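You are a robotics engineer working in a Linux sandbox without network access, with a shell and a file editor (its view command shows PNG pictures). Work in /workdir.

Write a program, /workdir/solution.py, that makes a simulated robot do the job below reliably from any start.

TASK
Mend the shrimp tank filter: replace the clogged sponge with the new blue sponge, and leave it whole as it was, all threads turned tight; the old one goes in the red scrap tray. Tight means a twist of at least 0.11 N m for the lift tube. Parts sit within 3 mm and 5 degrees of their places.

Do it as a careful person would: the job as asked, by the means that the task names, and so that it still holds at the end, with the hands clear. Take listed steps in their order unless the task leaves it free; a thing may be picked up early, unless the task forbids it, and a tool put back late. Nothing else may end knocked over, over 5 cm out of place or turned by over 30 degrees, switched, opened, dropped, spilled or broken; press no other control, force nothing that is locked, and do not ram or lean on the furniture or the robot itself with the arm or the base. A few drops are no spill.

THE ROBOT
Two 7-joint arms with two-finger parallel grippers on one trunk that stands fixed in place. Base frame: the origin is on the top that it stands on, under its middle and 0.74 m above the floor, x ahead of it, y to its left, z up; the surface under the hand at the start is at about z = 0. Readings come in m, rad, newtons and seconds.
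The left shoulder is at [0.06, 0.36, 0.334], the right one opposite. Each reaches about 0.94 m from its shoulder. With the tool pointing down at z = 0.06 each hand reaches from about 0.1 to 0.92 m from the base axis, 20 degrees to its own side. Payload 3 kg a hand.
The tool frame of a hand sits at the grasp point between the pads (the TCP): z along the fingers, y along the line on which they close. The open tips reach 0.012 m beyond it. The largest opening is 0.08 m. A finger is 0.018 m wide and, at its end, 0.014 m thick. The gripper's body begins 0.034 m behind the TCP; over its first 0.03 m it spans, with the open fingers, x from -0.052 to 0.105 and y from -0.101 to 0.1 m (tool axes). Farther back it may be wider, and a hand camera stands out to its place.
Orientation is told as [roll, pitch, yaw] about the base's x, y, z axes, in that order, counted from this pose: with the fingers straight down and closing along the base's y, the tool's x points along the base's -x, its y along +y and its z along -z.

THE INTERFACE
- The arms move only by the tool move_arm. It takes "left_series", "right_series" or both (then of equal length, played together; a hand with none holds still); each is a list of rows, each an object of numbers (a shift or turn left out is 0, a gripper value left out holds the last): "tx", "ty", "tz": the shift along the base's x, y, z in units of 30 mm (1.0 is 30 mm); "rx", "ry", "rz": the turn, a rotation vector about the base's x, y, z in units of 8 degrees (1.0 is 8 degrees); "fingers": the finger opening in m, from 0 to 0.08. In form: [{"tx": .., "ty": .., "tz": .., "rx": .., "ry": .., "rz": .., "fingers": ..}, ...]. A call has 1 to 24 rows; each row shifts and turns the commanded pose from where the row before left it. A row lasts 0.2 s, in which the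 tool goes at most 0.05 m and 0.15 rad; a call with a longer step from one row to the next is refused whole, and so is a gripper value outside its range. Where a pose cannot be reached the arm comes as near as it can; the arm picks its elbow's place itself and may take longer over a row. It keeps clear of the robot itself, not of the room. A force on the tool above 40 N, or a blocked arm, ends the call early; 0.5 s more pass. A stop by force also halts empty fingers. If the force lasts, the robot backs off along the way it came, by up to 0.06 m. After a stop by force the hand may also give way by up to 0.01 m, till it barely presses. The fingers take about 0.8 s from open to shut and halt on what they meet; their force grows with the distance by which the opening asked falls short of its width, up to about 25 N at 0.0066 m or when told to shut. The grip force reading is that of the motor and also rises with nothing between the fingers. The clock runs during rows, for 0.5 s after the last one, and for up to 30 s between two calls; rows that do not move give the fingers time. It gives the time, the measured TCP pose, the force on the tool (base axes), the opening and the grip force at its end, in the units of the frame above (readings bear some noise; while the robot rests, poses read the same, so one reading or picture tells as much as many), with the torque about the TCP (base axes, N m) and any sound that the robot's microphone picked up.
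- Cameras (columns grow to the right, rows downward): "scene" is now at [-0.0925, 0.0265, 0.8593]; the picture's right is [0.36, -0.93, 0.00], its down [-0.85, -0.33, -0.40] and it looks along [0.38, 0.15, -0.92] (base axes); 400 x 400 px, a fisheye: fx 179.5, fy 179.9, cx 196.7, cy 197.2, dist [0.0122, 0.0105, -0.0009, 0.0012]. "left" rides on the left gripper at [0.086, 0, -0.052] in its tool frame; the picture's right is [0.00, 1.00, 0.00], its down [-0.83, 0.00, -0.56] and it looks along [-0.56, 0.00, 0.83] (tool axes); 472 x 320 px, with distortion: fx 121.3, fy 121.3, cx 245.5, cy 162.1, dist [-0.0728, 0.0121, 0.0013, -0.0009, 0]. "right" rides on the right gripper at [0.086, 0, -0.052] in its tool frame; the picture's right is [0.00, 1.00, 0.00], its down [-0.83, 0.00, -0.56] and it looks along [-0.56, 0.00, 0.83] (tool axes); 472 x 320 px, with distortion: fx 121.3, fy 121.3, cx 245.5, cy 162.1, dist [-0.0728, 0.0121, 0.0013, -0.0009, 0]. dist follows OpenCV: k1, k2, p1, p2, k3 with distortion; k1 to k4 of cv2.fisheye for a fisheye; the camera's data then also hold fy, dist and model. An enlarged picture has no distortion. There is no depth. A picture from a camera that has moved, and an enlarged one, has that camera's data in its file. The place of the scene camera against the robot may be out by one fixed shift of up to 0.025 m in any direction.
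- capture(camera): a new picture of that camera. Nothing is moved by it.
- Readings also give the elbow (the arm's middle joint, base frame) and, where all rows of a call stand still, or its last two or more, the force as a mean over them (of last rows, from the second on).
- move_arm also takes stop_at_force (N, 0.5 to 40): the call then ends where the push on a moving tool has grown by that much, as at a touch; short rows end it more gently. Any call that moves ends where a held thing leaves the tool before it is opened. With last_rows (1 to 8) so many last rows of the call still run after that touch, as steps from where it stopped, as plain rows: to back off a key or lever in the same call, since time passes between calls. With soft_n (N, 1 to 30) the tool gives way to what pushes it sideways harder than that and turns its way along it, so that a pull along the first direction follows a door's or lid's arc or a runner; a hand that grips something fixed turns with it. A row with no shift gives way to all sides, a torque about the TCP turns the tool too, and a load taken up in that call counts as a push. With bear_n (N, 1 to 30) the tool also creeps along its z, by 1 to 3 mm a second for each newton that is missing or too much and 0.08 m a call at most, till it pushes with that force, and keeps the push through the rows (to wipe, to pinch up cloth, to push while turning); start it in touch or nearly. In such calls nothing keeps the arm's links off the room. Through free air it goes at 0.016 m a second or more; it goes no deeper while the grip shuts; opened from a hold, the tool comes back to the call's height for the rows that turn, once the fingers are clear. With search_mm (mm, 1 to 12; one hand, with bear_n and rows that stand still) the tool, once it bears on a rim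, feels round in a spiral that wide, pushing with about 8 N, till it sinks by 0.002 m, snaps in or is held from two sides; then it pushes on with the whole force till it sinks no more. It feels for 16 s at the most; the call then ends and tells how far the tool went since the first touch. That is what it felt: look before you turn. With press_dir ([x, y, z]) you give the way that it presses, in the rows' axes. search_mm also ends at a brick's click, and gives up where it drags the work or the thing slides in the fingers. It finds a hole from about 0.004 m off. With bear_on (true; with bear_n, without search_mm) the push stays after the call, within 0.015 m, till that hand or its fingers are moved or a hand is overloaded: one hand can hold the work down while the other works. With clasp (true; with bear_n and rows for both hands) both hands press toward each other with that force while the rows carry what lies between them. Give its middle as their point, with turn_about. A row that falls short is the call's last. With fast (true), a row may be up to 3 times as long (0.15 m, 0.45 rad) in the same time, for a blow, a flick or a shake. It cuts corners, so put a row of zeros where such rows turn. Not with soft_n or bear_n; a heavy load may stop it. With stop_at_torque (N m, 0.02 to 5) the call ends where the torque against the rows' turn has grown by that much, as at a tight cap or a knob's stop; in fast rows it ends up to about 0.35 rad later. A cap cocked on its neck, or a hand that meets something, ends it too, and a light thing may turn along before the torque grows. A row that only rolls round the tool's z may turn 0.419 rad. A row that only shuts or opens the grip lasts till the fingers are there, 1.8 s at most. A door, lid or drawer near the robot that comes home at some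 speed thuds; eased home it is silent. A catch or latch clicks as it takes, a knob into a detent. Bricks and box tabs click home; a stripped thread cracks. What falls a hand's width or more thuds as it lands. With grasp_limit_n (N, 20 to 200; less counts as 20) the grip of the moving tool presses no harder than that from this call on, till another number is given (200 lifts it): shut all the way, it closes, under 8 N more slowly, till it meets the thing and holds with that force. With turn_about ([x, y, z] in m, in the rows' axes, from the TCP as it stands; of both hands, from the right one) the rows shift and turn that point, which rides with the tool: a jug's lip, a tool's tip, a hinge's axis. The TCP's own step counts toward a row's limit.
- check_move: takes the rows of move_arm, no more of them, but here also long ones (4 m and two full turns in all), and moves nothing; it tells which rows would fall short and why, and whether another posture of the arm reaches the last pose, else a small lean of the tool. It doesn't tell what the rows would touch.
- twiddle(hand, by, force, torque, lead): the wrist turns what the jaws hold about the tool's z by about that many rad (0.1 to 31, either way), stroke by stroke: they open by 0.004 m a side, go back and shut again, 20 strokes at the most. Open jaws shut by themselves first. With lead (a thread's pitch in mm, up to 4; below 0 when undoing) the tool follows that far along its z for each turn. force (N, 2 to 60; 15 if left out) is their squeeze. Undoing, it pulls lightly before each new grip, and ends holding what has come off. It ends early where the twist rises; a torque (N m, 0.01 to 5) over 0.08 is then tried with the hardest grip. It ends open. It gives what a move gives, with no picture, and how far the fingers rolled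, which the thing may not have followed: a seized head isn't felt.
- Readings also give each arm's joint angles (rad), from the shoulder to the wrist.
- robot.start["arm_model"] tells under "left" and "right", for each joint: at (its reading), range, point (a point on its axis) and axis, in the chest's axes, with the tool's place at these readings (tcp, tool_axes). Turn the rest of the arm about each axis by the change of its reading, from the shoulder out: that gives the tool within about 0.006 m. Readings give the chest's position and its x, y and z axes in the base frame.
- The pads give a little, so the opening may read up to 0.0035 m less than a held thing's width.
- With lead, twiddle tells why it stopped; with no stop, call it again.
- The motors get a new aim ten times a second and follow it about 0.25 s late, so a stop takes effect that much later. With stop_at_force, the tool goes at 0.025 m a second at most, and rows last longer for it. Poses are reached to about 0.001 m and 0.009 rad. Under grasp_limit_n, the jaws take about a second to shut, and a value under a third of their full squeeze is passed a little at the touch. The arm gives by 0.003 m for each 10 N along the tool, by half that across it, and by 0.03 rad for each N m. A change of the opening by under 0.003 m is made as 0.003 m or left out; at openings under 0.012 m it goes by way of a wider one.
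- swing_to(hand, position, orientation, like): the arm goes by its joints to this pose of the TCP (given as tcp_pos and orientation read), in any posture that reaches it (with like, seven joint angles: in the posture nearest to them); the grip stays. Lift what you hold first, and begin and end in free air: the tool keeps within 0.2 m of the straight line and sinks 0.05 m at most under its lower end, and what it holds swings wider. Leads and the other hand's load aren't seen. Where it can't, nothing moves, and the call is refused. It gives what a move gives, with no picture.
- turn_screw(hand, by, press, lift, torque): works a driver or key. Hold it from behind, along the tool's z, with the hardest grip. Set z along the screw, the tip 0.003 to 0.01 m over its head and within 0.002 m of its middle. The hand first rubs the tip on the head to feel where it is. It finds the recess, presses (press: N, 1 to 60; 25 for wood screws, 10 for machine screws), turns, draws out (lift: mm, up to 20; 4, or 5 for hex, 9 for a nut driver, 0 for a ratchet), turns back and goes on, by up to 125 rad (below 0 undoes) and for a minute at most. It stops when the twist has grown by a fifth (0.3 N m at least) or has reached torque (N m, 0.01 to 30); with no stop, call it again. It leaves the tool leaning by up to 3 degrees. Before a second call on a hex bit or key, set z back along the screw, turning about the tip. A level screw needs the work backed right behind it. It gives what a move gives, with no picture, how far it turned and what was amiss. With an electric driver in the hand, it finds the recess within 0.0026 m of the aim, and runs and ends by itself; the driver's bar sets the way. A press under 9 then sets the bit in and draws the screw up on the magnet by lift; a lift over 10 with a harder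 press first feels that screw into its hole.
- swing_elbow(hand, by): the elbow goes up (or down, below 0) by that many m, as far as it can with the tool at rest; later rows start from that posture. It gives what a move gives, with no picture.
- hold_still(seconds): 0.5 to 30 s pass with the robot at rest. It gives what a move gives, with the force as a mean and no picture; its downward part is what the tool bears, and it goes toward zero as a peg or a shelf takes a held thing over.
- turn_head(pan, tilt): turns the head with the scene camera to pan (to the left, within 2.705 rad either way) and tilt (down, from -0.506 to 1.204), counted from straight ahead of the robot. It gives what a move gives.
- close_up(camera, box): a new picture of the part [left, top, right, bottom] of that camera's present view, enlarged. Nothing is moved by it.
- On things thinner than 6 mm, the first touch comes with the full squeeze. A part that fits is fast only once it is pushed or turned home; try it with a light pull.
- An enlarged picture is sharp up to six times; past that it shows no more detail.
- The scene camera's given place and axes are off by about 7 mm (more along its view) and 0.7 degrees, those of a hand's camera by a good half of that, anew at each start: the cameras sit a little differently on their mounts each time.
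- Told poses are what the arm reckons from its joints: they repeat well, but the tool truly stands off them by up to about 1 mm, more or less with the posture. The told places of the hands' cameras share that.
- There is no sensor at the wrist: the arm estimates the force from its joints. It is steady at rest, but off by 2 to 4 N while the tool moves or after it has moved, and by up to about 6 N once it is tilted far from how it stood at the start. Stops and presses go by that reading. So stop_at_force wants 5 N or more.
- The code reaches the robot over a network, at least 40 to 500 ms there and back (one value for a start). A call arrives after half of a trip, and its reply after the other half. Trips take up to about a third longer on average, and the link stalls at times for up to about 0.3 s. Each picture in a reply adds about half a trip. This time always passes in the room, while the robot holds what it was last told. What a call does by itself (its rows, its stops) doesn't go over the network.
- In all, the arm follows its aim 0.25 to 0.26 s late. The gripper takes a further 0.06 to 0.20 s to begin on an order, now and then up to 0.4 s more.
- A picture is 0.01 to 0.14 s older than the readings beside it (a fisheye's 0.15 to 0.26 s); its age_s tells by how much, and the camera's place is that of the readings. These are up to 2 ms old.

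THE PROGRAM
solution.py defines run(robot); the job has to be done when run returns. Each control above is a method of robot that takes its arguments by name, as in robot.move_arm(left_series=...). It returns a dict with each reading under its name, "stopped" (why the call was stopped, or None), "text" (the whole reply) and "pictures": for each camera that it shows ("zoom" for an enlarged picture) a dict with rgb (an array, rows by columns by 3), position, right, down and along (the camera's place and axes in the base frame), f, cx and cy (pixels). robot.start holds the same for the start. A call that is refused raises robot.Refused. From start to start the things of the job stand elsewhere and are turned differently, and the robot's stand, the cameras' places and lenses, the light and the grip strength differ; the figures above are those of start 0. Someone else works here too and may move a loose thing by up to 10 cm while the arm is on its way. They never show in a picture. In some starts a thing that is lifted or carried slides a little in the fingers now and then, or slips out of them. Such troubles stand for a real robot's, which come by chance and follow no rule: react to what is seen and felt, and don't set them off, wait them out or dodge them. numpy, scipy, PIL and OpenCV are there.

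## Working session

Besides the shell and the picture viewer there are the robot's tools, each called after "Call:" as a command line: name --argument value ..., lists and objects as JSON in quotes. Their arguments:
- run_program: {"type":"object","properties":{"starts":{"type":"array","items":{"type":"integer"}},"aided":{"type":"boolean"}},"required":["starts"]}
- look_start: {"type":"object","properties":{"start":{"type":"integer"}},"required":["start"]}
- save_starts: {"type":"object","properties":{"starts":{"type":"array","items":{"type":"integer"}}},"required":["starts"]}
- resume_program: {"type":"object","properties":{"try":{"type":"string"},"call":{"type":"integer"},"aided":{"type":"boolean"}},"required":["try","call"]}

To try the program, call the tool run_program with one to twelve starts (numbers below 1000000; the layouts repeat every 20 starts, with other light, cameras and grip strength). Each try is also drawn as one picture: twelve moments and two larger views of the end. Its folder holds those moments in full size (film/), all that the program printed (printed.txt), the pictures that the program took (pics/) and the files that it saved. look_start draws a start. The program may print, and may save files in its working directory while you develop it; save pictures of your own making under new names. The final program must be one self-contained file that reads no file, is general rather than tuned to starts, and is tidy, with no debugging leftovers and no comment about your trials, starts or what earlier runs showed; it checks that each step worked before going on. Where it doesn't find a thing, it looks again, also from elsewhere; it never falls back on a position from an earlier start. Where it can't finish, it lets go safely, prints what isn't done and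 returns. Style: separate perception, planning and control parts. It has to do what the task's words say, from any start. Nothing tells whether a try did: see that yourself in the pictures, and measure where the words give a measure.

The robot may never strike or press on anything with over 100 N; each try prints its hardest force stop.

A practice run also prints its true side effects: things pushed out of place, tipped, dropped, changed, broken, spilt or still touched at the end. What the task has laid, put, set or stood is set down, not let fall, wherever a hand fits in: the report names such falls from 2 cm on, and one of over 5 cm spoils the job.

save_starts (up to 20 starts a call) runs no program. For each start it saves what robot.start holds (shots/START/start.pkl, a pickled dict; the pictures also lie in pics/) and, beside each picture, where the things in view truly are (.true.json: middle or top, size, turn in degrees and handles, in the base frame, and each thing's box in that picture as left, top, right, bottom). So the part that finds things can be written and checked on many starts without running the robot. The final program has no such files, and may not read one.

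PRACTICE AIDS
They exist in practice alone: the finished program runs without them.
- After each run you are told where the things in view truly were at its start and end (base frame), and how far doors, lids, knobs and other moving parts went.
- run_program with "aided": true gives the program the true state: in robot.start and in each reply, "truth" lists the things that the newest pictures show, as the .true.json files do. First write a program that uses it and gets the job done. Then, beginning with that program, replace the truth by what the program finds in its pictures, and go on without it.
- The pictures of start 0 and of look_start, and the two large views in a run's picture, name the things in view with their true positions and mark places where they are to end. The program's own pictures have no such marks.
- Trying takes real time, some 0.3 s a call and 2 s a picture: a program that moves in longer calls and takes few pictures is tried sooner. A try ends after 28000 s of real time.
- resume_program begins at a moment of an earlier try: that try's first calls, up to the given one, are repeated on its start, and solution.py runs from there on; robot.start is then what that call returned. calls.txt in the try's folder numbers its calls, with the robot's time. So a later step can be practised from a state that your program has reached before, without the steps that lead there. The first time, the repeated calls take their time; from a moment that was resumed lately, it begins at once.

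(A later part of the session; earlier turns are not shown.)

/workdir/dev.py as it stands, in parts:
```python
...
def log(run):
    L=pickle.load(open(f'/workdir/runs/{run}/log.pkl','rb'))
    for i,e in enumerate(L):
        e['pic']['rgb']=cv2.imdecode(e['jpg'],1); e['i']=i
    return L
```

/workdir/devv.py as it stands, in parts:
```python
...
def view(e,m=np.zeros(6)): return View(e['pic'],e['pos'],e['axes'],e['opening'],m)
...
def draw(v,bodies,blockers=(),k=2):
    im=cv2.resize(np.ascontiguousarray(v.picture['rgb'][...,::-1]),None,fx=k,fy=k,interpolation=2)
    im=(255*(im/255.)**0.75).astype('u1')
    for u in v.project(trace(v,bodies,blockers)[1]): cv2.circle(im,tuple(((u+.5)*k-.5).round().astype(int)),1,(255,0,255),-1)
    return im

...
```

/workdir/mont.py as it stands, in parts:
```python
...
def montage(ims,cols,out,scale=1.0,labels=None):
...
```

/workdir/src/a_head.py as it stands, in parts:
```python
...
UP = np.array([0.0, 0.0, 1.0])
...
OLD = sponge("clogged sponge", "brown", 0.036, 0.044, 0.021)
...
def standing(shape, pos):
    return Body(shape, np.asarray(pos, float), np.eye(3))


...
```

```bash
cd /workdir && for s in 49 54; do echo "#### $s"; grep -E '==|!!|STOP|DROP|match_part|check_hold|fit_held' runs/026_start$s/trace.txt | cut -c1-190 | head -90; done
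```

```text
#### 49
   0    0.0 == survey 
   7    8.5   match_part blue sponge score 0.94 err [ 2.5  3.7 -0. ] tilt 0/0
  17   19.9 == calibrate 
  45   41.7 == unscrew 
 105  129.4    fit_held 0.84 lean 0.2 
 105  129.4   check_hold lift tube d[-0.7  0.   0.1] tilt -0.0 op 0.0209 f32.8 err [-1.1  0.3  0.1] tilt 0/0
 105  129.4 == park lift tube
 112  142.2   fit_held 0.82 lean 0.1 
 112  142.2  check_hold lift tube d[-0.6  0.   0.2] tilt -0.0 op 0.0209 f32.6 err [-0.1 -0.1  0.6] tilt 0/0
 115  147.9  STOP move_arm {'stop_at_force': 6} stopped in row 8 (right hand): the force on the tool changed by as much as was asked; the commanded pose now l [0.1798, 0.1501, 0.0486] [-1.3,
 118  151.1  match_part lift tube score 0.88 err [ 0.4  0.4 -0. ] tilt 0/0
 118  151.1 == take top plate 
 130  165.5   fit_held 0.65 lean 0.1 
 130  165.5   fit_held 0.65 lean 0.1 {'wide': True}
 130  165.5  check_hold top plate d[0.1 0.  0.3] tilt 0.1 op 0.0289 f33.2 err [-0.2  0.2  0.5] tilt 0/0
 131  165.5   fit_held 0.66 lean 0.1 
 131  165.5   fit_held 0.66 lean 0.1 {'wide': True}
 131  165.5  check_hold top plate d[0.1 0.  0.2] tilt 0.1 op 0.0289 f33.2 err [-0.2  0.2  0.4] tilt 0/0
 131  165.5 == park top plate
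 137  173.7   fit_held 0.80 lean 0.3 
 137  173.7  check_hold top plate d[0. 0. 0.] tilt 0.1 op 0.0289 f32.8 err [-1.1 -0.2  0.7] tilt 0/0
 140  179.2  STOP move_arm {'stop_at_force': 6} stopped in row 8 (right hand): the force on the tool changed by as much as was asked; the commanded pose now l [0.2702, 0.0303, 0.0189] [-0.1,
 143  182.4  match_part top plate score 0.82 err [-0.6  0.6  0. ] tilt 0/0
 143  182.4 == take white sponge 
 154  199.3  STOP move_arm {} stopped in row 1 (right hand): the held thing left the tool; the commanded pose is now the measured one [0.2648, 0.2858, 0.0982] [-0.9, 2.7, 3.6]
 158  203.2   STOP move_arm {} stopped in row 1 (right hand): the held thing left the tool; the commanded pose is now the measured one [0.2646, 0.2861, 0.1014] [-1.5, 1.4, 3.6]
 159  203.2    fit_held 0.87 lean 2.6 
 159  203.2   check_hold white sponge d[1.  0.  0.7] tilt 44.7 op 0.0508 f0.8 err [-0.5  0.5  1.1] tilt 0/0
 161  204.8    fit_held 0.91 lean 0.8 
 161  204.8   check_hold white sponge d[ 1.2  0.  -2.5] tilt 44.7 op 0.0509 f1.4 err [-0.4 -0.2 -0.5] tilt 0/1
 162  206.4   STOP move_arm {} stopped in row 1 (right hand): the held thing left the tool; the commanded pose is now the measured one [0.2649, 0.2855, 0.1489] [-1.6, 0.5, 1.9]
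 165  208.6   fit_held 0.88 lean 0.2 
 165  208.6  check_hold white sponge d[ 0.8  0.  -2.8] tilt 44.7 op 0.0462 f4.6 err [0.  0.  0.6] tilt 0/0
 166  209.7  STOP move_arm {} stopped in row 1 (right hand): the held thing left the tool; the commanded pose is now the measured one [0.2651, 0.2859, 0.1659] [-1.5, 0.5, 1.8]
 167  209.7   fit_held 0.87 lean 0.3 
 167  209.7  check_hold white sponge d[ 1.   0.  -3.2] tilt 44.7 op 0.0460 f3.8 err [0.  0.2 0.7] tilt 0/0
 169  210.9   fit_held 0.88 lean 0.3 
 169  210.9  check_hold white sponge d[ 0.9  0.  -4. ] tilt 44.7 op 0.0463 f4.8 err [ 0.1  0.1 -0.1] tilt 0/0
 169  210.9 == park white sponge
 171  212.3   STOP move_arm {} stopped in row 1 (right hand): the held thing left the tool; the commanded pose is now the measured one [0.2647, 0.2859, 0.1779] [-2.2, 1.6, 2.8]
 172  212.3    fit_held 0.89 lean 0.2 
 172  212.3   check_hold white sponge d[ 1.   0.  -4.7] tilt 44.7 op 0.0462 f4.4 err [-0.4  0.2  0.1] tilt 0/0
 177  219.3   fit_held 0.76 lean 4.7 
 177  219.3  check_hold white sponge d[ 1.9  0.  -6. ] tilt 44.7 op 0.0455 f2.2 err [-0.6  0.7 -0.7] tilt 0/0
 183  228.2  match_part white sponge score 0.93 err [ 0.4  0.1 -0. ] tilt 0/0
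 183  228.2 == take clogged sponge 
 195  245.4    fit_held 0.84 lean 0.1 
 195  245.4   check_hold clogged sponge d[-0.3  0.  -1.2] tilt 44.7 op 0.0509 f1.1 err [-0.1 -0.5  0.1] tilt 1/0
 197  247.4  STOP move_arm {} stopped in row 1 (right hand): the held thing left the tool; the commanded pose is now the measured one [0.2644, 0.2858, 0.1577] [-2.7, 1.4, 3.0]
 198  247.4   fit_held 0.84 lean 0.4 
 198  247.4  check_hold clogged sponge d[ 0.   0.  -1.9] tilt 44.7 op 0.0458 f2.9 err [ 0.1 -0.4 -0.2] tilt 0/1
 200  248.8   fit_held 0.84 lean 0.4 
 200  248.8  check_hold clogged sponge d[-0.1  0.  -1.8] tilt 44.7 op 0.0458 f2.7 err [-0.2 -0.7 -0.4] tilt 0/1
 202  250.1   fit_held 0.85 lean 0.4 
 202  250.1  check_hold clogged sponge d[-0.2  0.  -1.5] tilt 44.7 op 0.0458 f3.1 err [-0.2 -0.5 -0.2] tilt 0/0
 202  250.1 == scrap clogged sponge
 212  262.6   == DROP clogged sponge at [288.2 124.    0. ] r 0.166 [[0.23, 0.111, 0.018] y-127 t180]
 213  262.6    fit_held 0.14 lean 84.9 
 213  262.6    fit_held 0.19 lean 94.5 {'wide': True}
 213  262.6  !! Setback('the clogged sponge has slipped from the hand')
 213  262.6 == back_off 
 215  265.3 == search 
 223  270.8   match_part clogged sponge score 0.90 err [-0.6  0.9 -0. ] tilt 0/180
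 223  270.8 == take clogged sponge 
 228  275.9  match_part clogged sponge score 0.76 err [-0.7  0.  -0. ] tilt 0/180
 232  281.4  match_part clogged sponge score 0.59 err [-0.1  0.  -0. ] tilt 0/180
 235  284.6   fit_held 0.60 lean 1.9 
 235  284.6   fit_held 0.60 lean 1.9 {'wide': True}
 235  284.6  !! Setback('the clogged sponge has slipped from the hand')
 235  284.6 == back_off 
 237  288.5 == search 
 241  290.8   match_part clogged sponge score 0.77 err [-0.5  0.4 -0. ] tilt 0/180
 241  290.8 == take clogged sponge 
 246  295.7  match_part clogged sponge score 0.75 err [-0.3  0.1 -0. ] tilt 0/180
 250  300.8  match_part clogged sponge score 0.63 err [-0.1  0.1 -0. ] tilt 0/180
 253  303.9   fit_held 0.57 lean 1.7 
 253  303.9   fit_held 0.57 lean 1.7 {'wide': True}
 253  303.9  !! Setback('the clogged sponge has slipped from the hand')
 253  303.9 == back_off 
 255  307.8 == search 
 259  310.1   match_part clogged sponge score 0.77 err [-1.   0.5 -0. ] tilt 0/180
 259  310.1 == take clogged sponge 
 264  315.3  match_part clogged sponge score 0.76 err [-1.3  0.3 -0. ] tilt 0/180
 269  321.7  match_part clogged sponge score 0.62 err [-1.   0.2 -0. ] tilt 0/180
 272  324.9   fit_held 0.58 lean 1.9 
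 272  324.9   fit_held 0.58 lean 1.9 {'wide': True}
 272  324.9  !! Setback('the clogged sponge has slipped from the hand')
 272  324.9 == back_off 
 274  328.9 == search 
 278  331.2   match_part clogged sponge score 0.79 err [-0.8 -0.2 -0. ] tilt 0/180
#### 54
   0    0.0 == survey 
   7    8.3   match_part blue sponge score 0.94 err [-0.9  0.8 -0. ] tilt 0/0
  17   18.5 == calibrate 
  45   38.0 == unscrew 
 106  120.9    fit_held 0.87 lean 0.4 
 106  120.9   check_hold lift tube d[-0.2  0.  -0.1] tilt 0.0 op 0.0208 f35.3 err [0.5 0.2 0.8] tilt 0/0
 106  120.9 == park lift tube
 117  135.3   == DROP lift tube at [321.6  60.4   0. ] r 0.206 [[0.287, -0.07, 0.014] y110 t96]
 118  135.3    fit_held 0.02 lean 24.9 
 118  135.3    fit_held 0.00 lean 15.4 {'wide': True}
 118  135.3  !! Setback('the lift tube has slipped from the hand')
 118  135.3 == back_off 
 120  138.0 == search 
 124  139.8   match_part lift tube score 0.55 err [667.8 -40.1  23.3] tilt 34/96
 125  139.8   match_part lift tube score 0.82 err [ 0.1 -0.3 -0.6] tilt 96/96
 125  139.8 == take top plate 
 137  155.9   fit_held 0.87 lean 0.1 
 137  155.9  check_hold top plate d[0.7 0.  0.7] tilt -0.1 op 0.0288 f34.9 err [-0.3 -0.1  0.8] tilt 0/0
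 138  155.9   fit_held 0.84 lean 0.1 
 138  155.9  check_hold top plate d[0.8 0.  0.6] tilt -0.1 op 0.0288 f34.9 err [-0.4 -0.1  0.7] tilt 0/0
 138  155.9 == park top plate
 144  162.3   fit_held 0.91 lean 0.3 
 144  162.3  check_hold top plate d[0.6 0.  1. ] tilt -0.1 op 0.0288 f34.8 err [-0.3  0.   0.7] tilt 0/0
 147  167.8  STOP move_arm {'stop_at_force': 6} stopped in row 8 (right hand): the force on the tool changed by as much as was asked; the commanded pose now l [0.2955, 0.2259, 0.0185] [1.9, 
 150  171.1  match_part top plate score 0.90 err [0.1 0.5 0. ] tilt 0/0
 150  171.1 == take white sponge 
 162  186.1  STOP move_arm {} stopped in row 1 (right hand): the held thing left the tool; the commanded pose is now the measured one [0.1484, 0.165, 0.0981] [2.4, 1.3, -1.1]
 165  189.2  STOP move_arm {} stopped in row 1 (right hand): the held thing left the tool; the commanded pose is now the measured one [0.1482, 0.1649, 0.0981] [1.5, 3.9, -1.6]
 168  192.8  STOP move_arm {} stopped in row 1 (right hand): the held thing left the tool; the commanded pose is now the measured one [0.1482, 0.165, 0.0976] [2.8, -0.9, -0.1]
 171  195.9  STOP move_arm {} stopped in row 1 (right hand): the held thing left the tool; the commanded pose is now the measured one [0.1482, 0.1651, 0.0976] [3.6, 0.6, -0.7]
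 175  199.6   STOP move_arm {} stopped in row 1 (right hand): the held thing left the tool; the commanded pose is now the measured one [0.148, 0.1653, 0.1012] [2.7, 0.7, -0.7]
 176  199.6    fit_held 0.90 lean 3.1 
 176  199.6   check_hold white sponge d[-0.   0.   1.6] tilt 45.1 op 0.0512 f1.3 err [0.3 0.7 1.8] tilt 0/0
 178  201.0    fit_held 0.90 lean 1.1 
 178  201.0   check_hold white sponge d[-0.4  0.  -0.3] tilt 45.1 op 0.0512 f1.2 err [-0.3  0.   0.4] tilt 0/1
 179  202.1   STOP move_arm {} stopped in row 1 (right hand): the held thing left the tool; the commanded pose is now the measured one [0.148, 0.165, 0.1485] [2.4, -0.1, -3.0]
 182  204.9   fit_held 0.45 lean 1.4 
 182  204.9   fit_held 0.88 lean 2.8 {'wide': True}
 182  204.9  check_hold white sponge d[  1.2   0.  -21.8] tilt 45.1 op 0.0464 f0.1 err [-0.9  0.8  8.4] tilt 0/7
 184  206.5   fit_held 0.34 lean 1.9 
 184  206.5   fit_held 0.65 lean 30.2 {'wide': True}
 184  206.5  !! Setback('the white sponge has slipped from the hand')
 184  206.5 == back_off 
 186  209.8 == search 
 190  210.8 == take white sponge 
 200  221.7  STOP move_arm {} stopped in row 1 (right hand): the held thing left the tool; the commanded pose is now the measured one [0.1487, 0.1648, 0.0985] [3.1, 2.3, 0.3]
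 203  225.0  STOP move_arm {} stopped in row 1 (right hand): the held thing left the tool; the commanded pose is now the measured one [0.1487, 0.1648, 0.0985] [3.5, 2.8, 1.0]
 206  227.7    fit_held 0.92 lean 1.8 
 206  227.7   check_hold white sponge d[ 0.1  0.  -0.1] tilt 45.2 op 0.0508 f0.8 err [ 0.2  0.4 -0.8] tilt 0/1
 207  228.8   STOP move_arm {} stopped in row 1 (right hand): the held thing left the tool; the commanded pose is now the measured one [0.1486, 0.1648, 0.1494] [4.2, 1.3, -0.6]
 210  231.2   fit_held 0.52 lean 0.4 
 210  231.2   fit_held 0.62 lean 24.1 {'wide': True}
 210  231.2  !! Setback('the white sponge has slipped from the hand')
 210  231.2 == back_off 
 212  234.8 == search 
 216  235.8 == take white sponge 
 228  248.3  STOP move_arm {} stopped in row 1 (right hand): the held thing left the tool; the commanded pose is now the measured one [0.1492, 0.1641, 0.0977] [3.2, 2.5, -0.9]
 231  251.3  STOP move_arm {} stopped in row 1 (right hand): the held thing left the tool; the commanded pose is now the measured one [0.1493, 0.1641, 0.0976] [2.5, 1.4, -1.4]
 234  254.3  STOP move_arm {} stopped in row 1 (right hand): the held thing left the tool; the commanded pose is now the measured one [0.1494, 0.1641, 0.0977] [2.6, 1.0, -1.5]
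 238  257.7   STOP move_arm {} stopped in row 1 (right hand): the held thing left the tool; the commanded pose is now the measured one [0.1493, 0.1643, 0.1014] [1.8, -1.2, -0.3]
 239  257.7    fit_held 0.87 lean 2.9 
 239  257.7   check_hold white sponge d[1.3 0.  0.7] tilt 45.1 op 0.0512 f1.4 err [-0.5 -0.5  1.1] tilt 0/0
 241  259.1    fit_held 0.91 lean 1.1 
 241  259.1   check_hold white sponge d[ 0.9  0.  -1.3] tilt 45.1 op 0.0512 f0.8 err [-0.2 -0.1 -0.5] tilt 0/0
 242  260.4   STOP move_arm {} stopped in row 1 (right hand): the held thing left the tool; the commanded pose is now the measured one [0.1492, 0.1642, 0.1485] [2.1, -0.1, -1.8]
 245  262.2   fit_held 0.92 lean 0.7 
 245  262.2  check_hold white sponge d[ 0.7  0.  -1.1] tilt 45.1 op 0.0448 f1.5 err [ 0.5  0.2 -0.6] tilt 0/0
 246  262.2   fit_held 0.90 lean 0.7 
 246  262.2  check_hold white sponge d[ 0.7  0.  -1. ] tilt 45.1 op 0.0448 f1.5 err [ 0.4  0.2 -0.5] tilt 0/0
 246  262.2 == park white sponge
 252  268.6   fit_held 0.86 lean 1.1 
 252  268.6  check_hold white sponge d[ 0.7  0.  -1.3] tilt 45.1 op 0.0448 f1.5 err [ 0.3 -0.9 -0.4] tilt 0/0
 258  276.8  match_part white sponge score 0.93 err [ 0.1 -0.1  0. ] tilt 0/0
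 258  276.8 == take clogged sponge 
 267  289.4  STOP move_arm {} stopped in row 1 (right hand): the held thing left the tool; the commanded pose is now the measured one [0.1488, 0.1644, 0.0642] [1.4, 1.5, -0.5]
 270  292.6  STOP move_arm {} stopped in row 1 (right hand): the held thing left the tool; the commanded pose is now the measured one [0.1486, 0.1644, 0.0644] [1.3, 0.8, 0.0]
 273  296.0  STOP move_arm {} stopped in row 1 (right hand): the held thing left the tool; the commanded pose is now the measured one [0.1487, 0.164, 0.0641] [3.2, -2.1, 3.5]
 276  299.2  STOP move_arm {} stopped in row 1 (right hand): the held thing left the tool; the commanded pose is now the measured one [0.1487, 0.164, 0.0642] [2.1, -0.5, -0.7]
 279  302.7  STOP move_arm {} stopped in row 1 (right hand): the held thing left the tool; the commanded pose is now the measured one [0.1486, 0.164, 0.0638] [3.2, 0.3, -0.8]
 282  305.7    fit_held 0.84 lean 0.9 
 282  305.7   check_hold clogged sponge d[-1.1  0.  -5.2] tilt 44.7 op 0.0512 f1.2 err [ 0.7 -0.2 -0.4] tilt 0/0
 283  306.8   STOP move_arm {} stopped in row 1 (right hand): the held thing left the tool; the commanded pose is now the measured one [0.1483, 0.164, 0.1507] [2.2, 0.0, -0.6]
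 286  308.9   fit_held 0.85 lean 0.7 
 286  308.9  check_hold clogged sponge d[-1.  0. -8.] tilt 44.7 op 0.0452 f3.3 err [ 0.5 -0.4 -0.3] tilt 0/0
 288  309.9   fit_held 0.86 lean 0.6 
 288  309.9  check_hold clogged sponge d[-1.1  0.  -8.1] tilt 44.7 op 0.0452 f3.1 err [ 0.7 -0.2 -0.8] tilt 0/0
 289  309.9   fit_held 0.86 lean 0.7 
 289  309.9  check_hold clogged sponge d[-1.1  0.  -8.1] tilt 44.7 op 0.0452 f3.1 err [ 0.7 -0.2 -0.8] tilt 0/0
 289  309.9 == scrap clogged sponge
 299  321.2   == DROP clogged sponge at [217.1 159.5   0. ] r 0.071 [[0.209, 0.175, 0.028] y-156 t151]
```

```bash
cd /workdir && cat devv.py mont.py t_plan2.py resume.py; cat dev.py | head -40
```

```text
from dev import *
from mont import montage
import sys
exec(''.join(open('/workdir/src/'+f).read() for f in ('a_head.py','b1_fit.py','b2_find.py')))
np.set_printoptions(precision=2,suppress=True,linewidth=200)
NAME={'lift tube':TUBE,'filter top plate':PLATE,'top plate':PLATE,'white sponge':WHITE,'clogged sponge':OLD,'blue sponge':NEW}
TN={TUBE:'lift tube',PLATE:'filter top plate',WHITE:'white sponge',OLD:'clogged sponge',NEW:'blue sponge'}
def view(e,m=np.zeros(6)): return View(e['pic'],e['pos'],e['axes'],e['opening'],m)
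def foot(e): return np.array([*e['truth']['sponge filter foot']['centre'][:2],0])
def base(e,p): return np.array(e['truth'][TN[p]]['centre'])-UP*p.height/2
def stack(e): return [NAME[n] for n in e['stack']]
def draw(v,bodies,blockers=(),k=2):
    im=cv2.resize(np.ascontiguousarray(v.picture['rgb'][...,::-1]),None,fx=k,fy=k,interpolation=2)
    im=(255*(im/255.)**0.75).astype('u1')
    for u in v.project(trace(v,bodies,blockers)[1]): cv2.circle(im,tuple(((u+.5)*k-.5).round().astype(int)),1,(255,0,255),-1)
    return im

SURV=['%s_start%d'%('013' if s<30 else '014',s) for s in range(20,40)]
import sys,cv2,numpy as np
def montage(ims,cols,out,scale=1.0,labels=None):
    ims=[cv2.imread(i) if isinstance(i,str) else i for i in ims]
    if scale!=1: ims=[cv2.resize(i,None,fx=scale,fy=scale,interpolation=cv2.INTER_AREA if scale<1 else cv2.INTER_CUBIC) for i in ims]
    h=max(i.shape[0] for i in ims); w=max(i.shape[1] for i in ims)
    rows=(len(ims)+cols-1)//cols
    M=np.zeros((rows*h,cols*w,3),np.uint8)
    for k,i in enumerate(ims):
        r,c=divmod(k,cols); M[r*h:r*h+i.shape[0],c*w:c*w+i.shape[1]]=i
        if labels: cv2.putText(M,str(labels[k]),(c*w+3,r*h+14),0,0.5,(0,255,255),1)
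    cv2.imwrite(out,M)
if __name__=='__main__':
    out=sys.argv[1]; cols=int(sys.argv[2]); sc=float(sys.argv[3]); f=sys.argv[4:]
    montage(f,cols,out,sc,[x[-28:] for x in f])
import pickle, zlib, time, solution as S
from solution import *
st = pickle.loads(zlib.decompress(pickle.load(open('runs/023_start46/states.pkl','rb'))[143]))
w = World(st['start']); vars(w).update(st['w']); w.tray = Tray(*st['tray']); w.stack=[NEW,WHITE]; w.table.room = st['room']/1000; w.table.bare=st['bare']
print(w.filter, w.fits_next(PLATE), w.fits_next(TUBE), w.missing())
for h in holds_for(UPTURNED, True):
    t=time.time(); ps = rank_poses(w, upright_options(w,h,w.filter+UP*PLATE.seat), hand_points(.08), .05, (UPTURNED,FOOT)); print(len(ps), [round(math.degrees(p.heading-w.bearing(p.pos))) for p in varied(ps)], time.time()-t)
    p=ps[0]; F=tool_axes(p.heading,p.tilt); hp=hold_of(PLATE, upended(UPTURNED, held_body(h,p.pos,F), PLATE.shape), p.pos, F); r=resting_hold(hp); print(math.degrees(hp.tilt), math.degrees(r.tilt), placing(r,np.zeros(3),0).pos)
for part in (OLD,WHITE,PLATE,TUBE,UPTURNED): print(part.name, resting_hold(usual_hold(part)).tilt)
for part in (TUBE, NEW, WHITE):
  for r in (0.07,0.1,0.2):
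    out=[]
    for az in range(0,360,45):
        b = resting(part, w.filter + r*level(deg(-70)), deg(az), deg(96 if part is TUBE else 90)); w.loose={part:b}
        t=time.time(); o=stand_up_options(w,part,b); ps=rank_poses(w,o,hand_points(part.grip.wide),.05,(part,)); t1=time.time()-t
        d=dragging_options(w,part,b); ds=rank_poses(w,d,hand_points(.08),.05,(part,))
        out.append('%d/%d%s d%d/%d'%(len(ps),len(o), '(%d,%d)'%(math.degrees(ps[0].heading-w.bearing(ps[0].pos)),math.degrees(ps[0].tilt)) if ps else '', len(ds),len(d)))
    print(part.name,r,' | '.join(out), '%.1f %.1f'%(t1,time.time()-t))
"""python3 resume.py RUN CALL [extra src...]: dev build that restores the job's state of RUN at CALL"""
import sys, pickle, base64, subprocess
run, n = sys.argv[1], int(sys.argv[2])
subprocess.run(['python3', 'build.py', 'z_dev'] + sys.argv[3:])
st = pickle.load(open('runs/%s/states.pkl' % run, 'rb'))
open('solution.py', 'a').write('\nSTATE_N = %d\nSTATE = %r\n' % (n, base64.b64encode(st[n]).decode()))
import json,glob,os,numpy as np,cv2
def load(path):
    c=json.load(open(path[:-4]+'.json')); c={k:(np.array(v) if isinstance(v,list) else v) for k,v in c.items()}
    c['rgb']=cv2.imread(path)[...,::-1].copy(); return c
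import pickle
def log(run):
    L=pickle.load(open(f'/workdir/runs/{run}/log.pkl','rb'))
    for i,e in enumerate(L):
        e['pic']['rgb']=cv2.imdecode(e['jpg'],1); e['i']=i
    return L
```

```bash
cd /workdir && cat > t_a.py <<'EOF'
from devv import *
L=log('026_start49')
ims=[]
for e in L:
    if e['n'] in (228,232,235,253):
        v=view(e,e['mount'])
        b=standing(OLD.shape, np.array(e['truth']['clogged sponge']['centre'])-UP*0.018)
        ims.append(draw(v,[b],k=1))
montage(ims,2,'m.png')
EOF
python3 t_a.py; grep -E '==|!!|DROP|match_part' runs/026_start50/trace.txt | cut -c1-170 | tail -60
```

```text
 114  129.1 == back_off 
 116  131.4 == search 
 120  132.6   match_part lift tube score 0.50 err [550.1 295.  -21. ] tilt 92/0
 121  132.6   match_part lift tube score 0.54 err [737.4 111.3   4.4] tilt 28/0
 126  139.0   match_part lift tube score 0.88 err [ 0.6 -0.7 -0. ] tilt 0/0
 126  139.0 == take top plate 
 140  151.7 == park top plate
 150  163.2   == DROP top plate at [329.4  30.4   0. ] r 0.117 [[0.32, 0.032, 0.153] y108 t100]
 151  163.2  !! Setback('the top plate has slipped from the hand')
 151  163.2 == back_off 
 153  165.6 == search 
 161  172.1   match_part top plate score 0.72 err [  76.6   -4.7 -129.8] tilt 91/100
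 162  172.1   match_part upturned score 0.88 err [  79.1   -7.7 -145. ] tilt 0/100
 162  172.1 == take white sponge 
 183  192.1 == park white sponge
 192  201.7   == DROP white sponge at [255.6  13.4   0. ] r 0.133 [[0.291, 0.142, 0.093] y-5 t0]
 193  201.7  !! Setback('the white sponge has slipped from the hand')
 193  201.7 == back_off 
 195  204.0 == search 
 199  205.2   match_part white sponge score 0.64 err [ 74.3 141.3 -67.6] tilt 35/0
 199  205.2 == take clogged sponge 
 230  239.3 == scrap clogged sponge
 242  255.4  match_part clogged sponge score 0.90 err [ 129.  -268.2  -40. ] tilt 0/0
 242  255.4 == take blue sponge 
 247  259.4  match_part blue sponge score 0.92 err [ 5.2  2.4 -0. ] tilt 0/0
 251  263.9  match_part blue sponge score 0.87 err [ 5.2  2.4 -0. ] tilt 0/0
 256  267.4 == mount blue sponge
 280  288.6 == take white sponge 
 280  288.6  == drag_clear
 287  297.7   match_part white sponge score 0.45 err [ 76.9 149.1 -61.5] tilt 55/0
 287  297.7  !! Setback('the white sponge is not where it was')
 287  297.7 == back_off 
 289  300.4 == search 
 293  302.6   match_part white sponge score 0.51 err [300.7 100.5 -66.2] tilt 39/0
 294  302.6   match_part white sponge score 0.59 err [489.4 113.5 -65.7] tilt 77/0
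 295  302.6   match_part white sponge score 0.87 err [-174.7  223.6  -62.5] tilt 47/0
 295  302.6 == take white sponge 
 295  302.6  == drag_clear
 295  302.6  !! Setback('there is no way to the white sponge')
 295  302.6 == back_off 
 297  306.2 == take white sponge 
 297  306.2  == drag_clear
 297  306.2  !! Setback('there is no way to the white sponge')
 297  306.2 == back_off 
 299  308.1 == take white sponge 
 299  308.1  == drag_clear
 299  308.1  !! Setback('there is no way to the white sponge')
 299  308.1 == back_off 
 301  309.9 == take white sponge 
 301  309.9  == drag_clear
 301  309.9  !! Setback('there is no way to the white sponge')
 301  309.9 == back_off 
 303  311.8 == take white sponge 
 303  311.8  == drag_clear
 303  311.8  !! Setback('there is no way to the white sponge')
 303  311.8 == back_off 
 305  313.6 == take white sponge 
 305  313.6  == drag_clear
 305  313.6  !! Setback('there is no way to the white sponge')
 305  313.6 == give_up 
```

View /workdir/m.png

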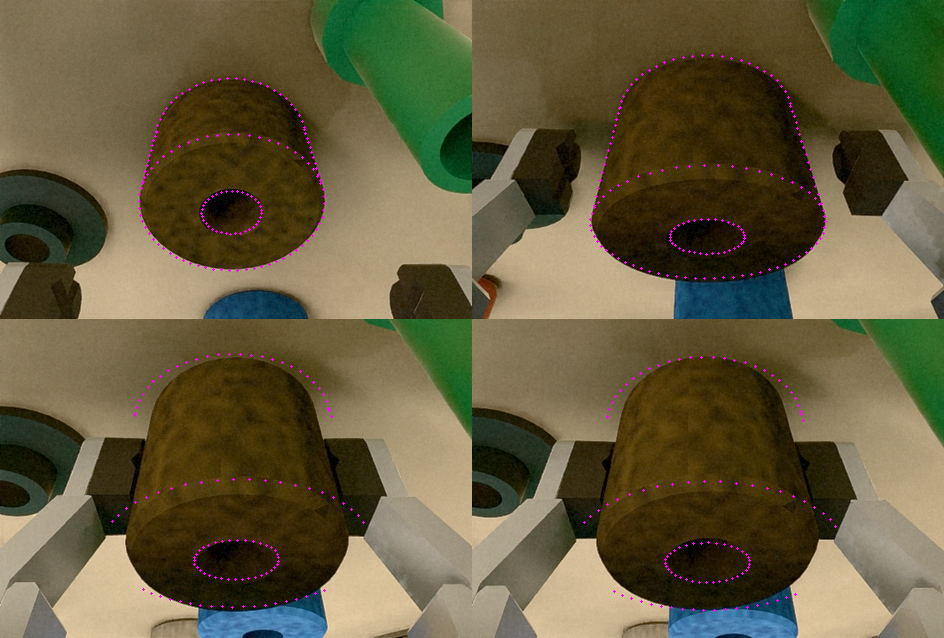

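```bash
cd /workdir && cat > t_a.py <<'EOF'
from devv import *
L=log('026_start50')
ims=[]
for e in L:
    if e['n'] in (193,198,199,286,287,292,295):
        v=view(e,e['mount']); print(e['n'], e['filter'], {k:(p[0]*1000).round() for k,p in e['loose'].items()}, e['truth']['white sponge']['centre'])
        ims.append(np.ascontiguousarray(v.picture['rgb'][...,::-1]))
montage(ims,3,'m.png')
EOF
python3 t_a.py; ls runs/026_start50
```

```text
193 [ 0.29  0.14 -0.  ] {'blue sponge': array([442.,  52.,   0.]), 'lift tube': array([217., -31.,  -0.]), 'upturned': array([399.,  24.,   0.])} [0.291, 0.142, 0.093]
198 [ 0.29  0.14 -0.  ] {'blue sponge': array([442.,  52.,   0.]), 'lift tube': array([217., -31.,  -0.]), 'upturned': array([399.,  24.,   0.])} [0.291, 0.142, 0.093]
199 [ 0.29  0.14 -0.  ] {'blue sponge': array([442.,  52.,   0.]), 'lift tube': array([217., -31.,  -0.]), 'upturned': array([399.,  24.,   0.])} [0.291, 0.142, 0.093]
286 [ 0.29  0.14 -0.  ] {'lift tube': array([217., -31.,  -0.]), 'upturned': array([399.,  24.,   0.]), 'white sponge': array([359., 279.,  15.]), 'clogged sponge': array([ 420., -126.,    4.])} [0.291, 0.142, 0.093]
287 [ 0.29  0.14 -0.  ] {'lift tube': array([217., -31.,  -0.]), 'upturned': array([399.,  24.,   0.]), 'white sponge': array([359., 279.,  15.]), 'clogged sponge': array([ 420., -126.,    4.])} [0.291, 0.142, 0.093]
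292 [ 0.29  0.14 -0.  ] {'lift tube': array([217., -31.,  -0.]), 'upturned': array([399.,  24.,   0.]), 'clogged sponge': array([ 420., -126.,    4.])} [0.291, 0.142, 0.093]
295 [ 0.29  0.14 -0.  ] {'lift tube': array([217., -31.,  -0.]), 'upturned': array([399.,  24.,   0.]), 'clogged sponge': array([ 420., -126.,    4.])} [0.291, 0.142, 0.093]
calls.txt
film
film.png
log.pkl
map.png
pics
printed.txt
solution.py
states.pkl
trace.txt
```

View /workdir/m.png

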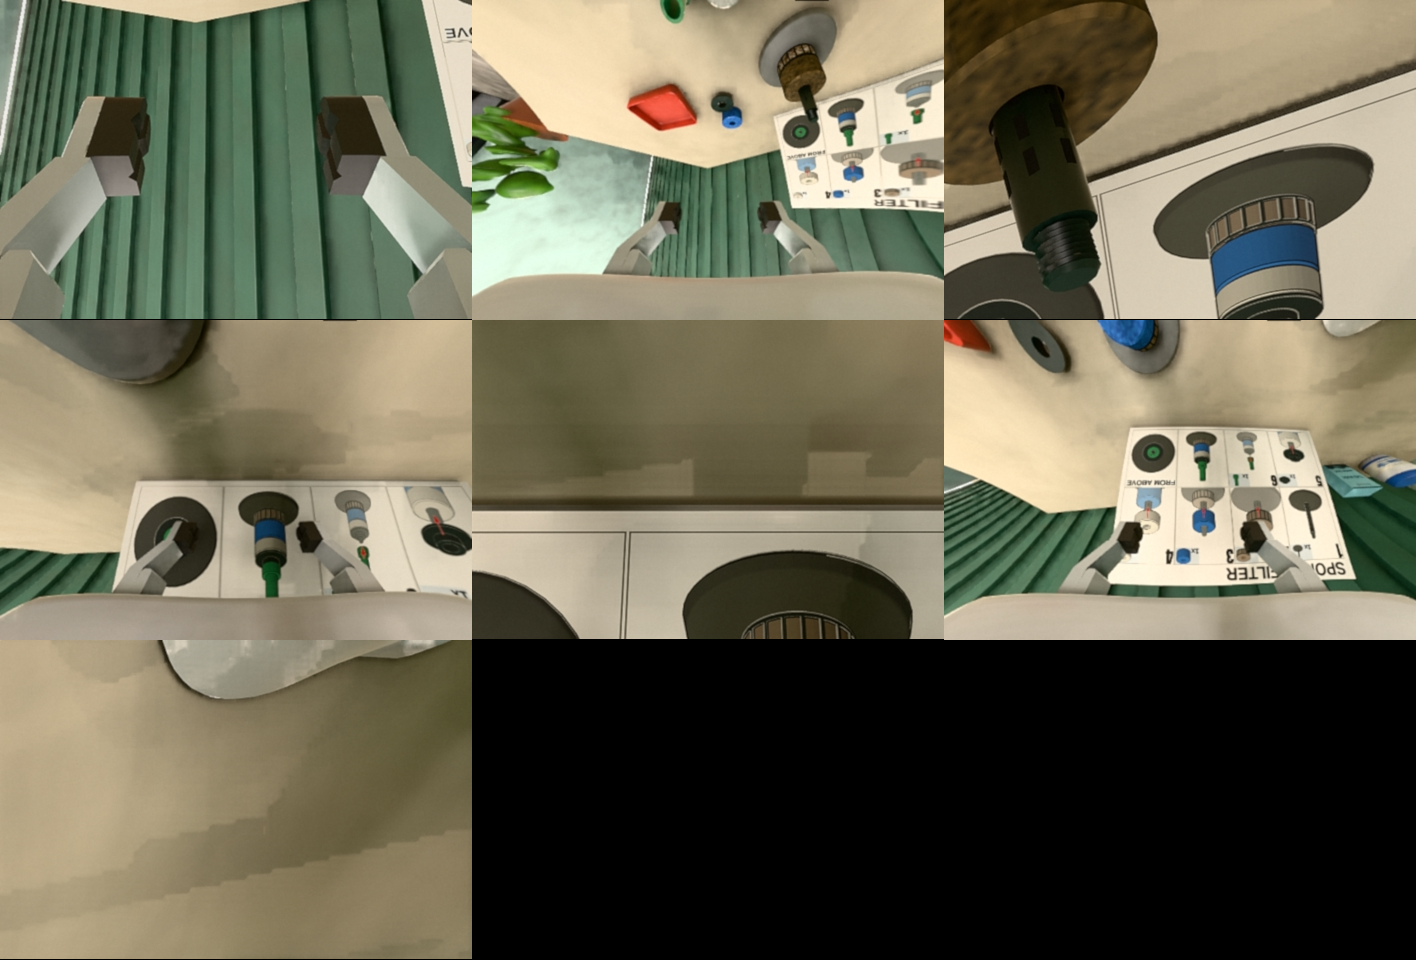

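```bash
cd /workdir && grep -E '==|!!|DROP|match_part' runs/026_start47/trace.txt | cut -c1-150 | sed -n 1,32p; cat > t_a.py <<'EOF'
from devv import *
L=log('026_start47')
ims=[]
ns=[e['n'] for e in L if 'search' in e['tag']]
print(ns)
for e in L:
    if e['n'] in ns[:9]:
        v=view(e,e['mount']); print(e['n'], e['filter'], {k:(p[0]*1000).round() for k,p in e['loose'].items()}, e['truth']['filter top plate']['centre'], e['truth']['filter top plate']['tilt'])
        ims.append(np.ascontiguousarray(v.picture['rgb'][...,::-1]))
montage(ims,3,'m.png')
EOF
python3 t_a.py
```

```text
   0    0.0 == survey 
   7    9.2   match_part blue sponge score 0.90 err [-3.  -2.2  0. ] tilt 0/0
  17   20.7 == calibrate 
  44   42.4 == unscrew 
 108  136.9 == park lift tube
 121  160.3  match_part lift tube score 0.78 err [-0.1  0.4 -0. ] tilt 0/0
 121  160.3 == take top plate 
 134  174.8 == park top plate
 144  188.2   == DROP top plate at [265.5   4.5   0. ] r 0.168 [[0.284, -0.014, 0.015] y-123 t143]
 145  188.2  !! Setback('the top plate has slipped from the hand')
 145  188.2 == back_off 
 147  191.6 == search 
 155  199.1   match_part top plate score 0.64 err [ 659.1 -148.1   12.2] tilt 90/143
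 156  199.1   match_part upturned score 0.65 err [ 659.7 -152.7   12.2] tilt 90/143
 156  199.1 == take white sponge 
 175  220.6 == park white sponge
 187  237.1  match_part white sponge score 0.90 err [-0.2 -0.1  0. ] tilt 0/0
 187  237.1 == take clogged sponge 
 205  258.2 == scrap clogged sponge
 217  276.0  match_part clogged sponge score 0.80 err [-0.   0.3 -0. ] tilt 0/0
 217  276.0 == take blue sponge 
 222  281.3  match_part blue sponge score 0.91 err [ 0.3 -0.2 -0. ] tilt 0/0
 227  287.6  match_part blue sponge score 0.84 err [ 0.2 -0.2 -0. ] tilt 0/0
 232  292.0 == mount blue sponge
 257  321.9 == take white sponge 
 265  335.8  match_part white sponge score 0.91 err [-0.5  0.1  0. ] tilt 0/0
 269  341.1  match_part white sponge score 0.79 err [-0.4 -0.1  0. ] tilt 0/0
 274  345.7 == mount white sponge
 299  379.4 == take upturned 
 299  379.4  == drag_clear
 299  379.4  !! Setback('there is no way to the top plate')
 299  379.4 == back_off 
[150, 151, 154, 155, 156]
150 [ 0.3   0.17 -0.  ] {'blue sponge': array([249.,  -3.,   0.]), 'lift tube': array([461., 135.,  -0.])} [0.284, -0.014, 0.015] 143
151 [ 0.3   0.17 -0.  ] {'blue sponge': array([249.,  -3.,   0.]), 'lift tube': array([461., 135.,  -0.])} [0.284, -0.014, 0.015] 143
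154 [ 0.3   0.17 -0.  ] {'blue sponge': array([249.,  -3.,   0.]), 'lift tube': array([461., 135.,  -0.])} [0.284, -0.014, 0.015] 143
155 [ 0.3   0.17 -0.  ] {'blue sponge': array([249.,  -3.,   0.]), 'lift tube': array([461., 135.,  -0.])} [0.284, -0.014, 0.015] 143
156 [ 0.3   0.17 -0.  ] {'blue sponge': array([249.,  -3.,   0.]), 'lift tube': array([461., 135.,  -0.])} [0.284, -0.014, 0.015] 143
```

View /workdir/m.png

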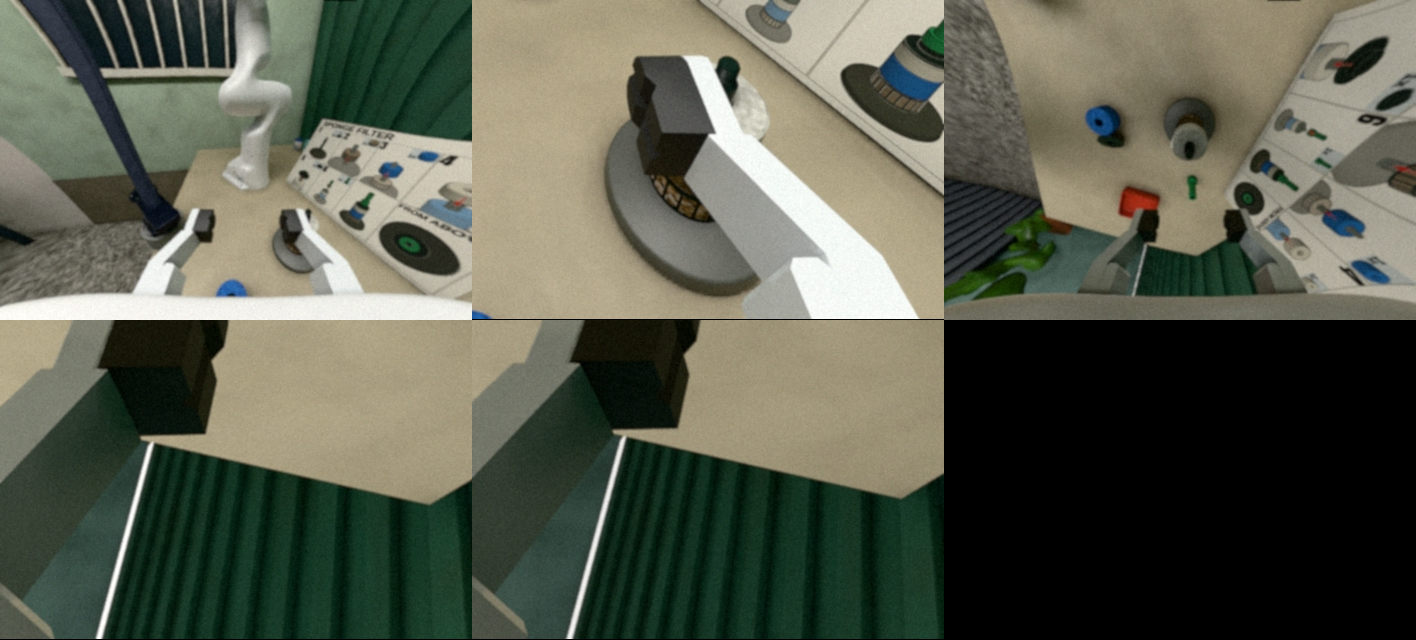

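```bash
cd /workdir && sed -n '/== take white/,$p' runs/026_start52/trace.txt | grep -vE 'match_filter|check_filter|approach' | cut -c1-135 | sed 's/stopped in row 1 (right hand): the held thing left the tool; the commanded pose is now the measured one/LEFT/' | head -100
```

```text
 169  205.0 == take white sponge 
 179  221.7  STOP move_arm {} LEFT [
 182  225.4  STOP move_arm {} LEFT [
 186  230.7   STOP move_arm {} stopped in row 6 (right hand): the held thing left the tool; the commanded pose is now the measured one 
 187  230.7    fit_held 0.85 lean 1.7 
 187  230.7   check_hold white sponge d[-0.   0.  -1.9] tilt 45.0 op 0.0508 f0.6 err [-0.7  0.5  1.1] tilt 0/1
 189  232.0    fit_held 0.84 lean 1.2 
 189  232.0   check_hold white sponge d[ 0.1  0.  -1.8] tilt 45.0 op 0.0508 f1.0 err [-0.6  0.6  1.2] tilt 0/1
 190  233.5   STOP move_arm {} LEFT 
 193  236.8   fit_held 0.27 lean 1.8 
 193  236.8   fit_held 0.47 lean 24.2 {'wide': True}
 193  236.8  !! Setback('the white sponge has slipped from the hand')
 193  236.8 PRINT Setback: the white sponge has slipped from the hand.
 193  236.8 == back_off 
 195  240.9 == search 
 199  242.0   match_on_stem white sponge score 0.94 z 0.0800 err [-0. -0.  0.] tilt 0/0
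 199  242.0   match_on_stem white sponge score 0.39 z 0.1145 err [-0.7 -0.5 34.5] tilt 0/0
 199  242.0   match_on_stem white sponge score 0.39 z 0.1275 err [-0.5  2.2 47.5] tilt 0/0
 199  242.0 == take white sponge 
 208  253.7  STOP move_arm {} LEFT [
 211  257.2  STOP move_arm {} LEFT [
 214  260.7  STOP move_arm {} LEFT [
 217  264.5  STOP move_arm {} LEFT [
 220  267.7  STOP move_arm {} LEFT [
 223  271.1  STOP move_arm {} LEFT [
 226  274.0    fit_held 0.90 lean 0.6 
 226  274.0   check_hold white sponge d[  0.1   0.  -11.5] tilt 45.0 op 0.0502 f2.0 err [0.2 0.4 2.2] tilt 0/0
 228  275.3    fit_held 0.84 lean 0.1 
 228  275.3   check_hold white sponge d[ -0.1   0.  -14. ] tilt 45.0 op 0.0497 f0.9 err [-0.5 -0.3  4.1] tilt 0/0
 231  278.2   fit_held 0.41 lean 1.1 
 231  278.2   fit_held 0.52 lean 35.0 {'wide': True}
 231  278.2  !! Setback('the white sponge has slipped from the hand')
 231  278.2 PRINT Setback: the white sponge has slipped from the hand.
 231  278.2 == back_off 
 233  281.8 == search 
 237  282.9   match_on_stem white sponge score 0.94 z 0.0800 err [-0.4  0.3 -0. ] tilt 0/0
 237  282.9   match_on_stem white sponge score 0.42 z 0.1145 err [-0.5 -0.1 34.5] tilt 0/0
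 237  282.9   match_on_stem white sponge score 0.36 z 0.1269 err [-1.3  1.9 46.9] tilt 0/0
 237  282.9 == take white sponge 
 249  297.6  STOP move_arm {} LEFT [
 252  301.3  STOP move_arm {} LEFT [
 255  304.8  STOP move_arm {} LEFT [
 258  308.2  STOP move_arm {} LEFT [
 263  314.3  STOP move_arm {} LEFT [
 268  320.2  STOP move_arm {} LEFT [
 273  325.9  STOP move_arm {} LEFT [
 276  328.7    fit_held 0.90 lean 1.0 
 276  328.7   check_hold white sponge d[  0.5   0.  -11.4] tilt 45.1 op 0.0495 f3.0 err [0.  0.7 1.1] tilt 0/0
 278  330.1    fit_held 0.29 lean 0.2 
 278  330.1    fit_held 0.46 lean 24.2 {'wide': True}
 278  330.1  !! Setback('the white sponge has slipped from the hand')
 278  330.1 PRINT Setback: the white sponge has slipped from the hand.
 278  330.1 == back_off 
 280  334.1 == search 
 284  335.2   match_on_stem white sponge score 0.93 z 0.0800 err [-0.6  0.2 -0. ] tilt 0/0
 284  335.2   match_on_stem white sponge score 0.37 z 0.1152 err [-1.4  0.1 35.2] tilt 0/0
 284  335.2   match_on_stem white sponge score 0.31 z 0.1274 err [-0.9  1.1 47.4] tilt 0/0
 284  335.2 == take white sponge 
 293  347.0  STOP move_arm {} LEFT [
 296  350.6  STOP move_arm {} LEFT [
 299  354.0  STOP move_arm {} LEFT [
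 303  358.2   STOP move_arm {} LEFT 
 304  358.2    fit_held 0.82 lean 2.8 
 304  358.2   check_hold white sponge d[-0.2  0.  -0.3] tilt 45.1 op 0.0513 f0.8 err [-0.7  0.2  0.3] tilt 0/0
 306  359.9    fit_held 0.87 lean 0.6 
 306  359.9   check_hold white sponge d[-0.9  0.  -1. ] tilt 45.1 op 0.0510 f0.1 err [-0.3 -0.3 -0.8] tilt 0/0
 307  361.5   STOP move_arm {} LEFT 
 310  363.6   fit_held 0.83 lean 0.1 
 310  363.6  check_hold white sponge d[-0.5  0.  -2.4] tilt 45.1 op 0.0449 f1.7 err [-0.2 -0.3 -0.9] tilt 0/0
 312  364.9   fit_held 0.84 lean 0.2 
 312  364.9  check_hold white sponge d[-0.9  0.  -2.8] tilt 45.1 op 0.0449 f2.0 err [-0.1 -0.3 -0.9] tilt 0/0
 312  364.9 == park white sponge
 325  378.0   fit_held 0.83 lean 0.6 
 325  378.0  check_hold white sponge d[-0.7  0.  -2.6] tilt 45.1 op 0.0449 f1.5 err [ 0.6 -0.7 -0.9] tilt 0/0
 331  387.1  match_part white sponge score 0.84 err [-0.3 -0.3 -0. ] tilt 0/0
 331  387.1 == take clogged sponge 
 338  395.2    match_part lift tube score 0.63 err [-1.3  0.  -0.5] tilt 96/96
 338  395.2  !! Setback('something has been moved')
 338  395.2 PRINT Setback: something has been moved.
 338  395.2 == back_off 
 340  399.8 == search 
 344  400.9   match_part lift tube score 0.67 err [-1.2 -0.4  0. ] tilt 96/96
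 345  400.9   match_part lift tube score 0.67 err [-1.2 -0.4  0.1] tilt 96/96
 349  407.2   match_part lift tube score 0.59 err [-1.3  0.1 -0. ] tilt 97/96
 350  407.2   match_part lift tube score 0.64 err [-1.3  0.7  1.4] tilt 99/96
 354  413.9   match_part lift tube score 0.66 err [-1.9 -0.  -4.2] tilt 92/96
 358  419.4   match_part lift tube score 0.76 err [-1.5  0.  -0.8] tilt 95/96
 363  428.9   match_part lift tube score 0.65 err [-1.5  0.6 -0.8] tilt 96/96
 367  434.4   match_part lift tube score 0.53 err [-1.  -0.2 -0.8] tilt 96/96
 371  438.5   match_part lift tube score 0.66 err [ 0.2  2.3 -2.7] tilt 102/96
 372  438.5   match_part lift tube score 0.66 err [ 0.   2.  -1.9] tilt 102/96
 376  445.2   match_part lift tube score 0.64 err [-1.5  2.4 -2.2] tilt 94/96
 377  445.2   match_part lift tube score 0.65 err [-1.4  2.5 -2.2] tilt 94/96
 381  452.4   match_part lift tube score 0.64 err [-1.3  0.2 -2.5] tilt 94/96
 382  452.4   match_part lift tube score 0.64 err [-1.4  0.2 -2.5] tilt 94/96
 387  459.5   match_part lift tube score 0.68 err [-0.4  0.   0.2] tilt 96/96
 388  459.5   match_part lift tube score 0.68 err [ 0.3  0.6 -0.7] tilt 100/96
 388  459.5  !! Setback('not everything is to be seen')
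 388  459.5 PRINT Setback: not everything is to be seen.
 388  459.5 == back_off 
```

```bash
cd /workdir && sed -n '176,186p;205,212p' runs/026_start54/calls.txt | cut -c1-260; for r in runs/023_* runs/026_*; do echo $r $(grep -c 'slipped from' $r/trace.txt) $(grep -c 'clings' $r/trace.txt) $(grep -c 'do not stop' $r/trace.txt) $(grep -c '== DROP' $r/trace.txt); done
```

```text
176 199.7 s close_up
177 201.0 s move_arm
178 201.1 s close_up
179 202.1 s move_arm
180 203.4 s move_arm
181 204.9 s move_arm
182 205.0 s close_up
183 206.5 s move_arm
184 206.7 s close_up
185 208.0 s move_arm
186 209.8 s move_arm
205 227.7 s move_arm
206 227.8 s close_up
207 228.8 s move_arm
208 230.2 s move_arm
209 231.2 s move_arm
210 231.4 s close_up
211 232.6 s move_arm
212 234.8 s move_arm
runs/023_start40 0 0 0 0
runs/023_start41 0 0 0 0
runs/023_start44 0 0 0 0
runs/023_start45 0 0 0 0
runs/023_start46 2 0 0 0
runs/023_start48 2 0 0 0
runs/026_start46 6 0 0 3
runs/026_start47 2 0 0 1
runs/026_start49 12 0 0 1
runs/026_start50 6 0 0 3
runs/026_start51 2 0 0 0
runs/026_start52 12 4 4 3
runs/026_start53 2 0 0 1
runs/026_start54 18 0 0 2
```

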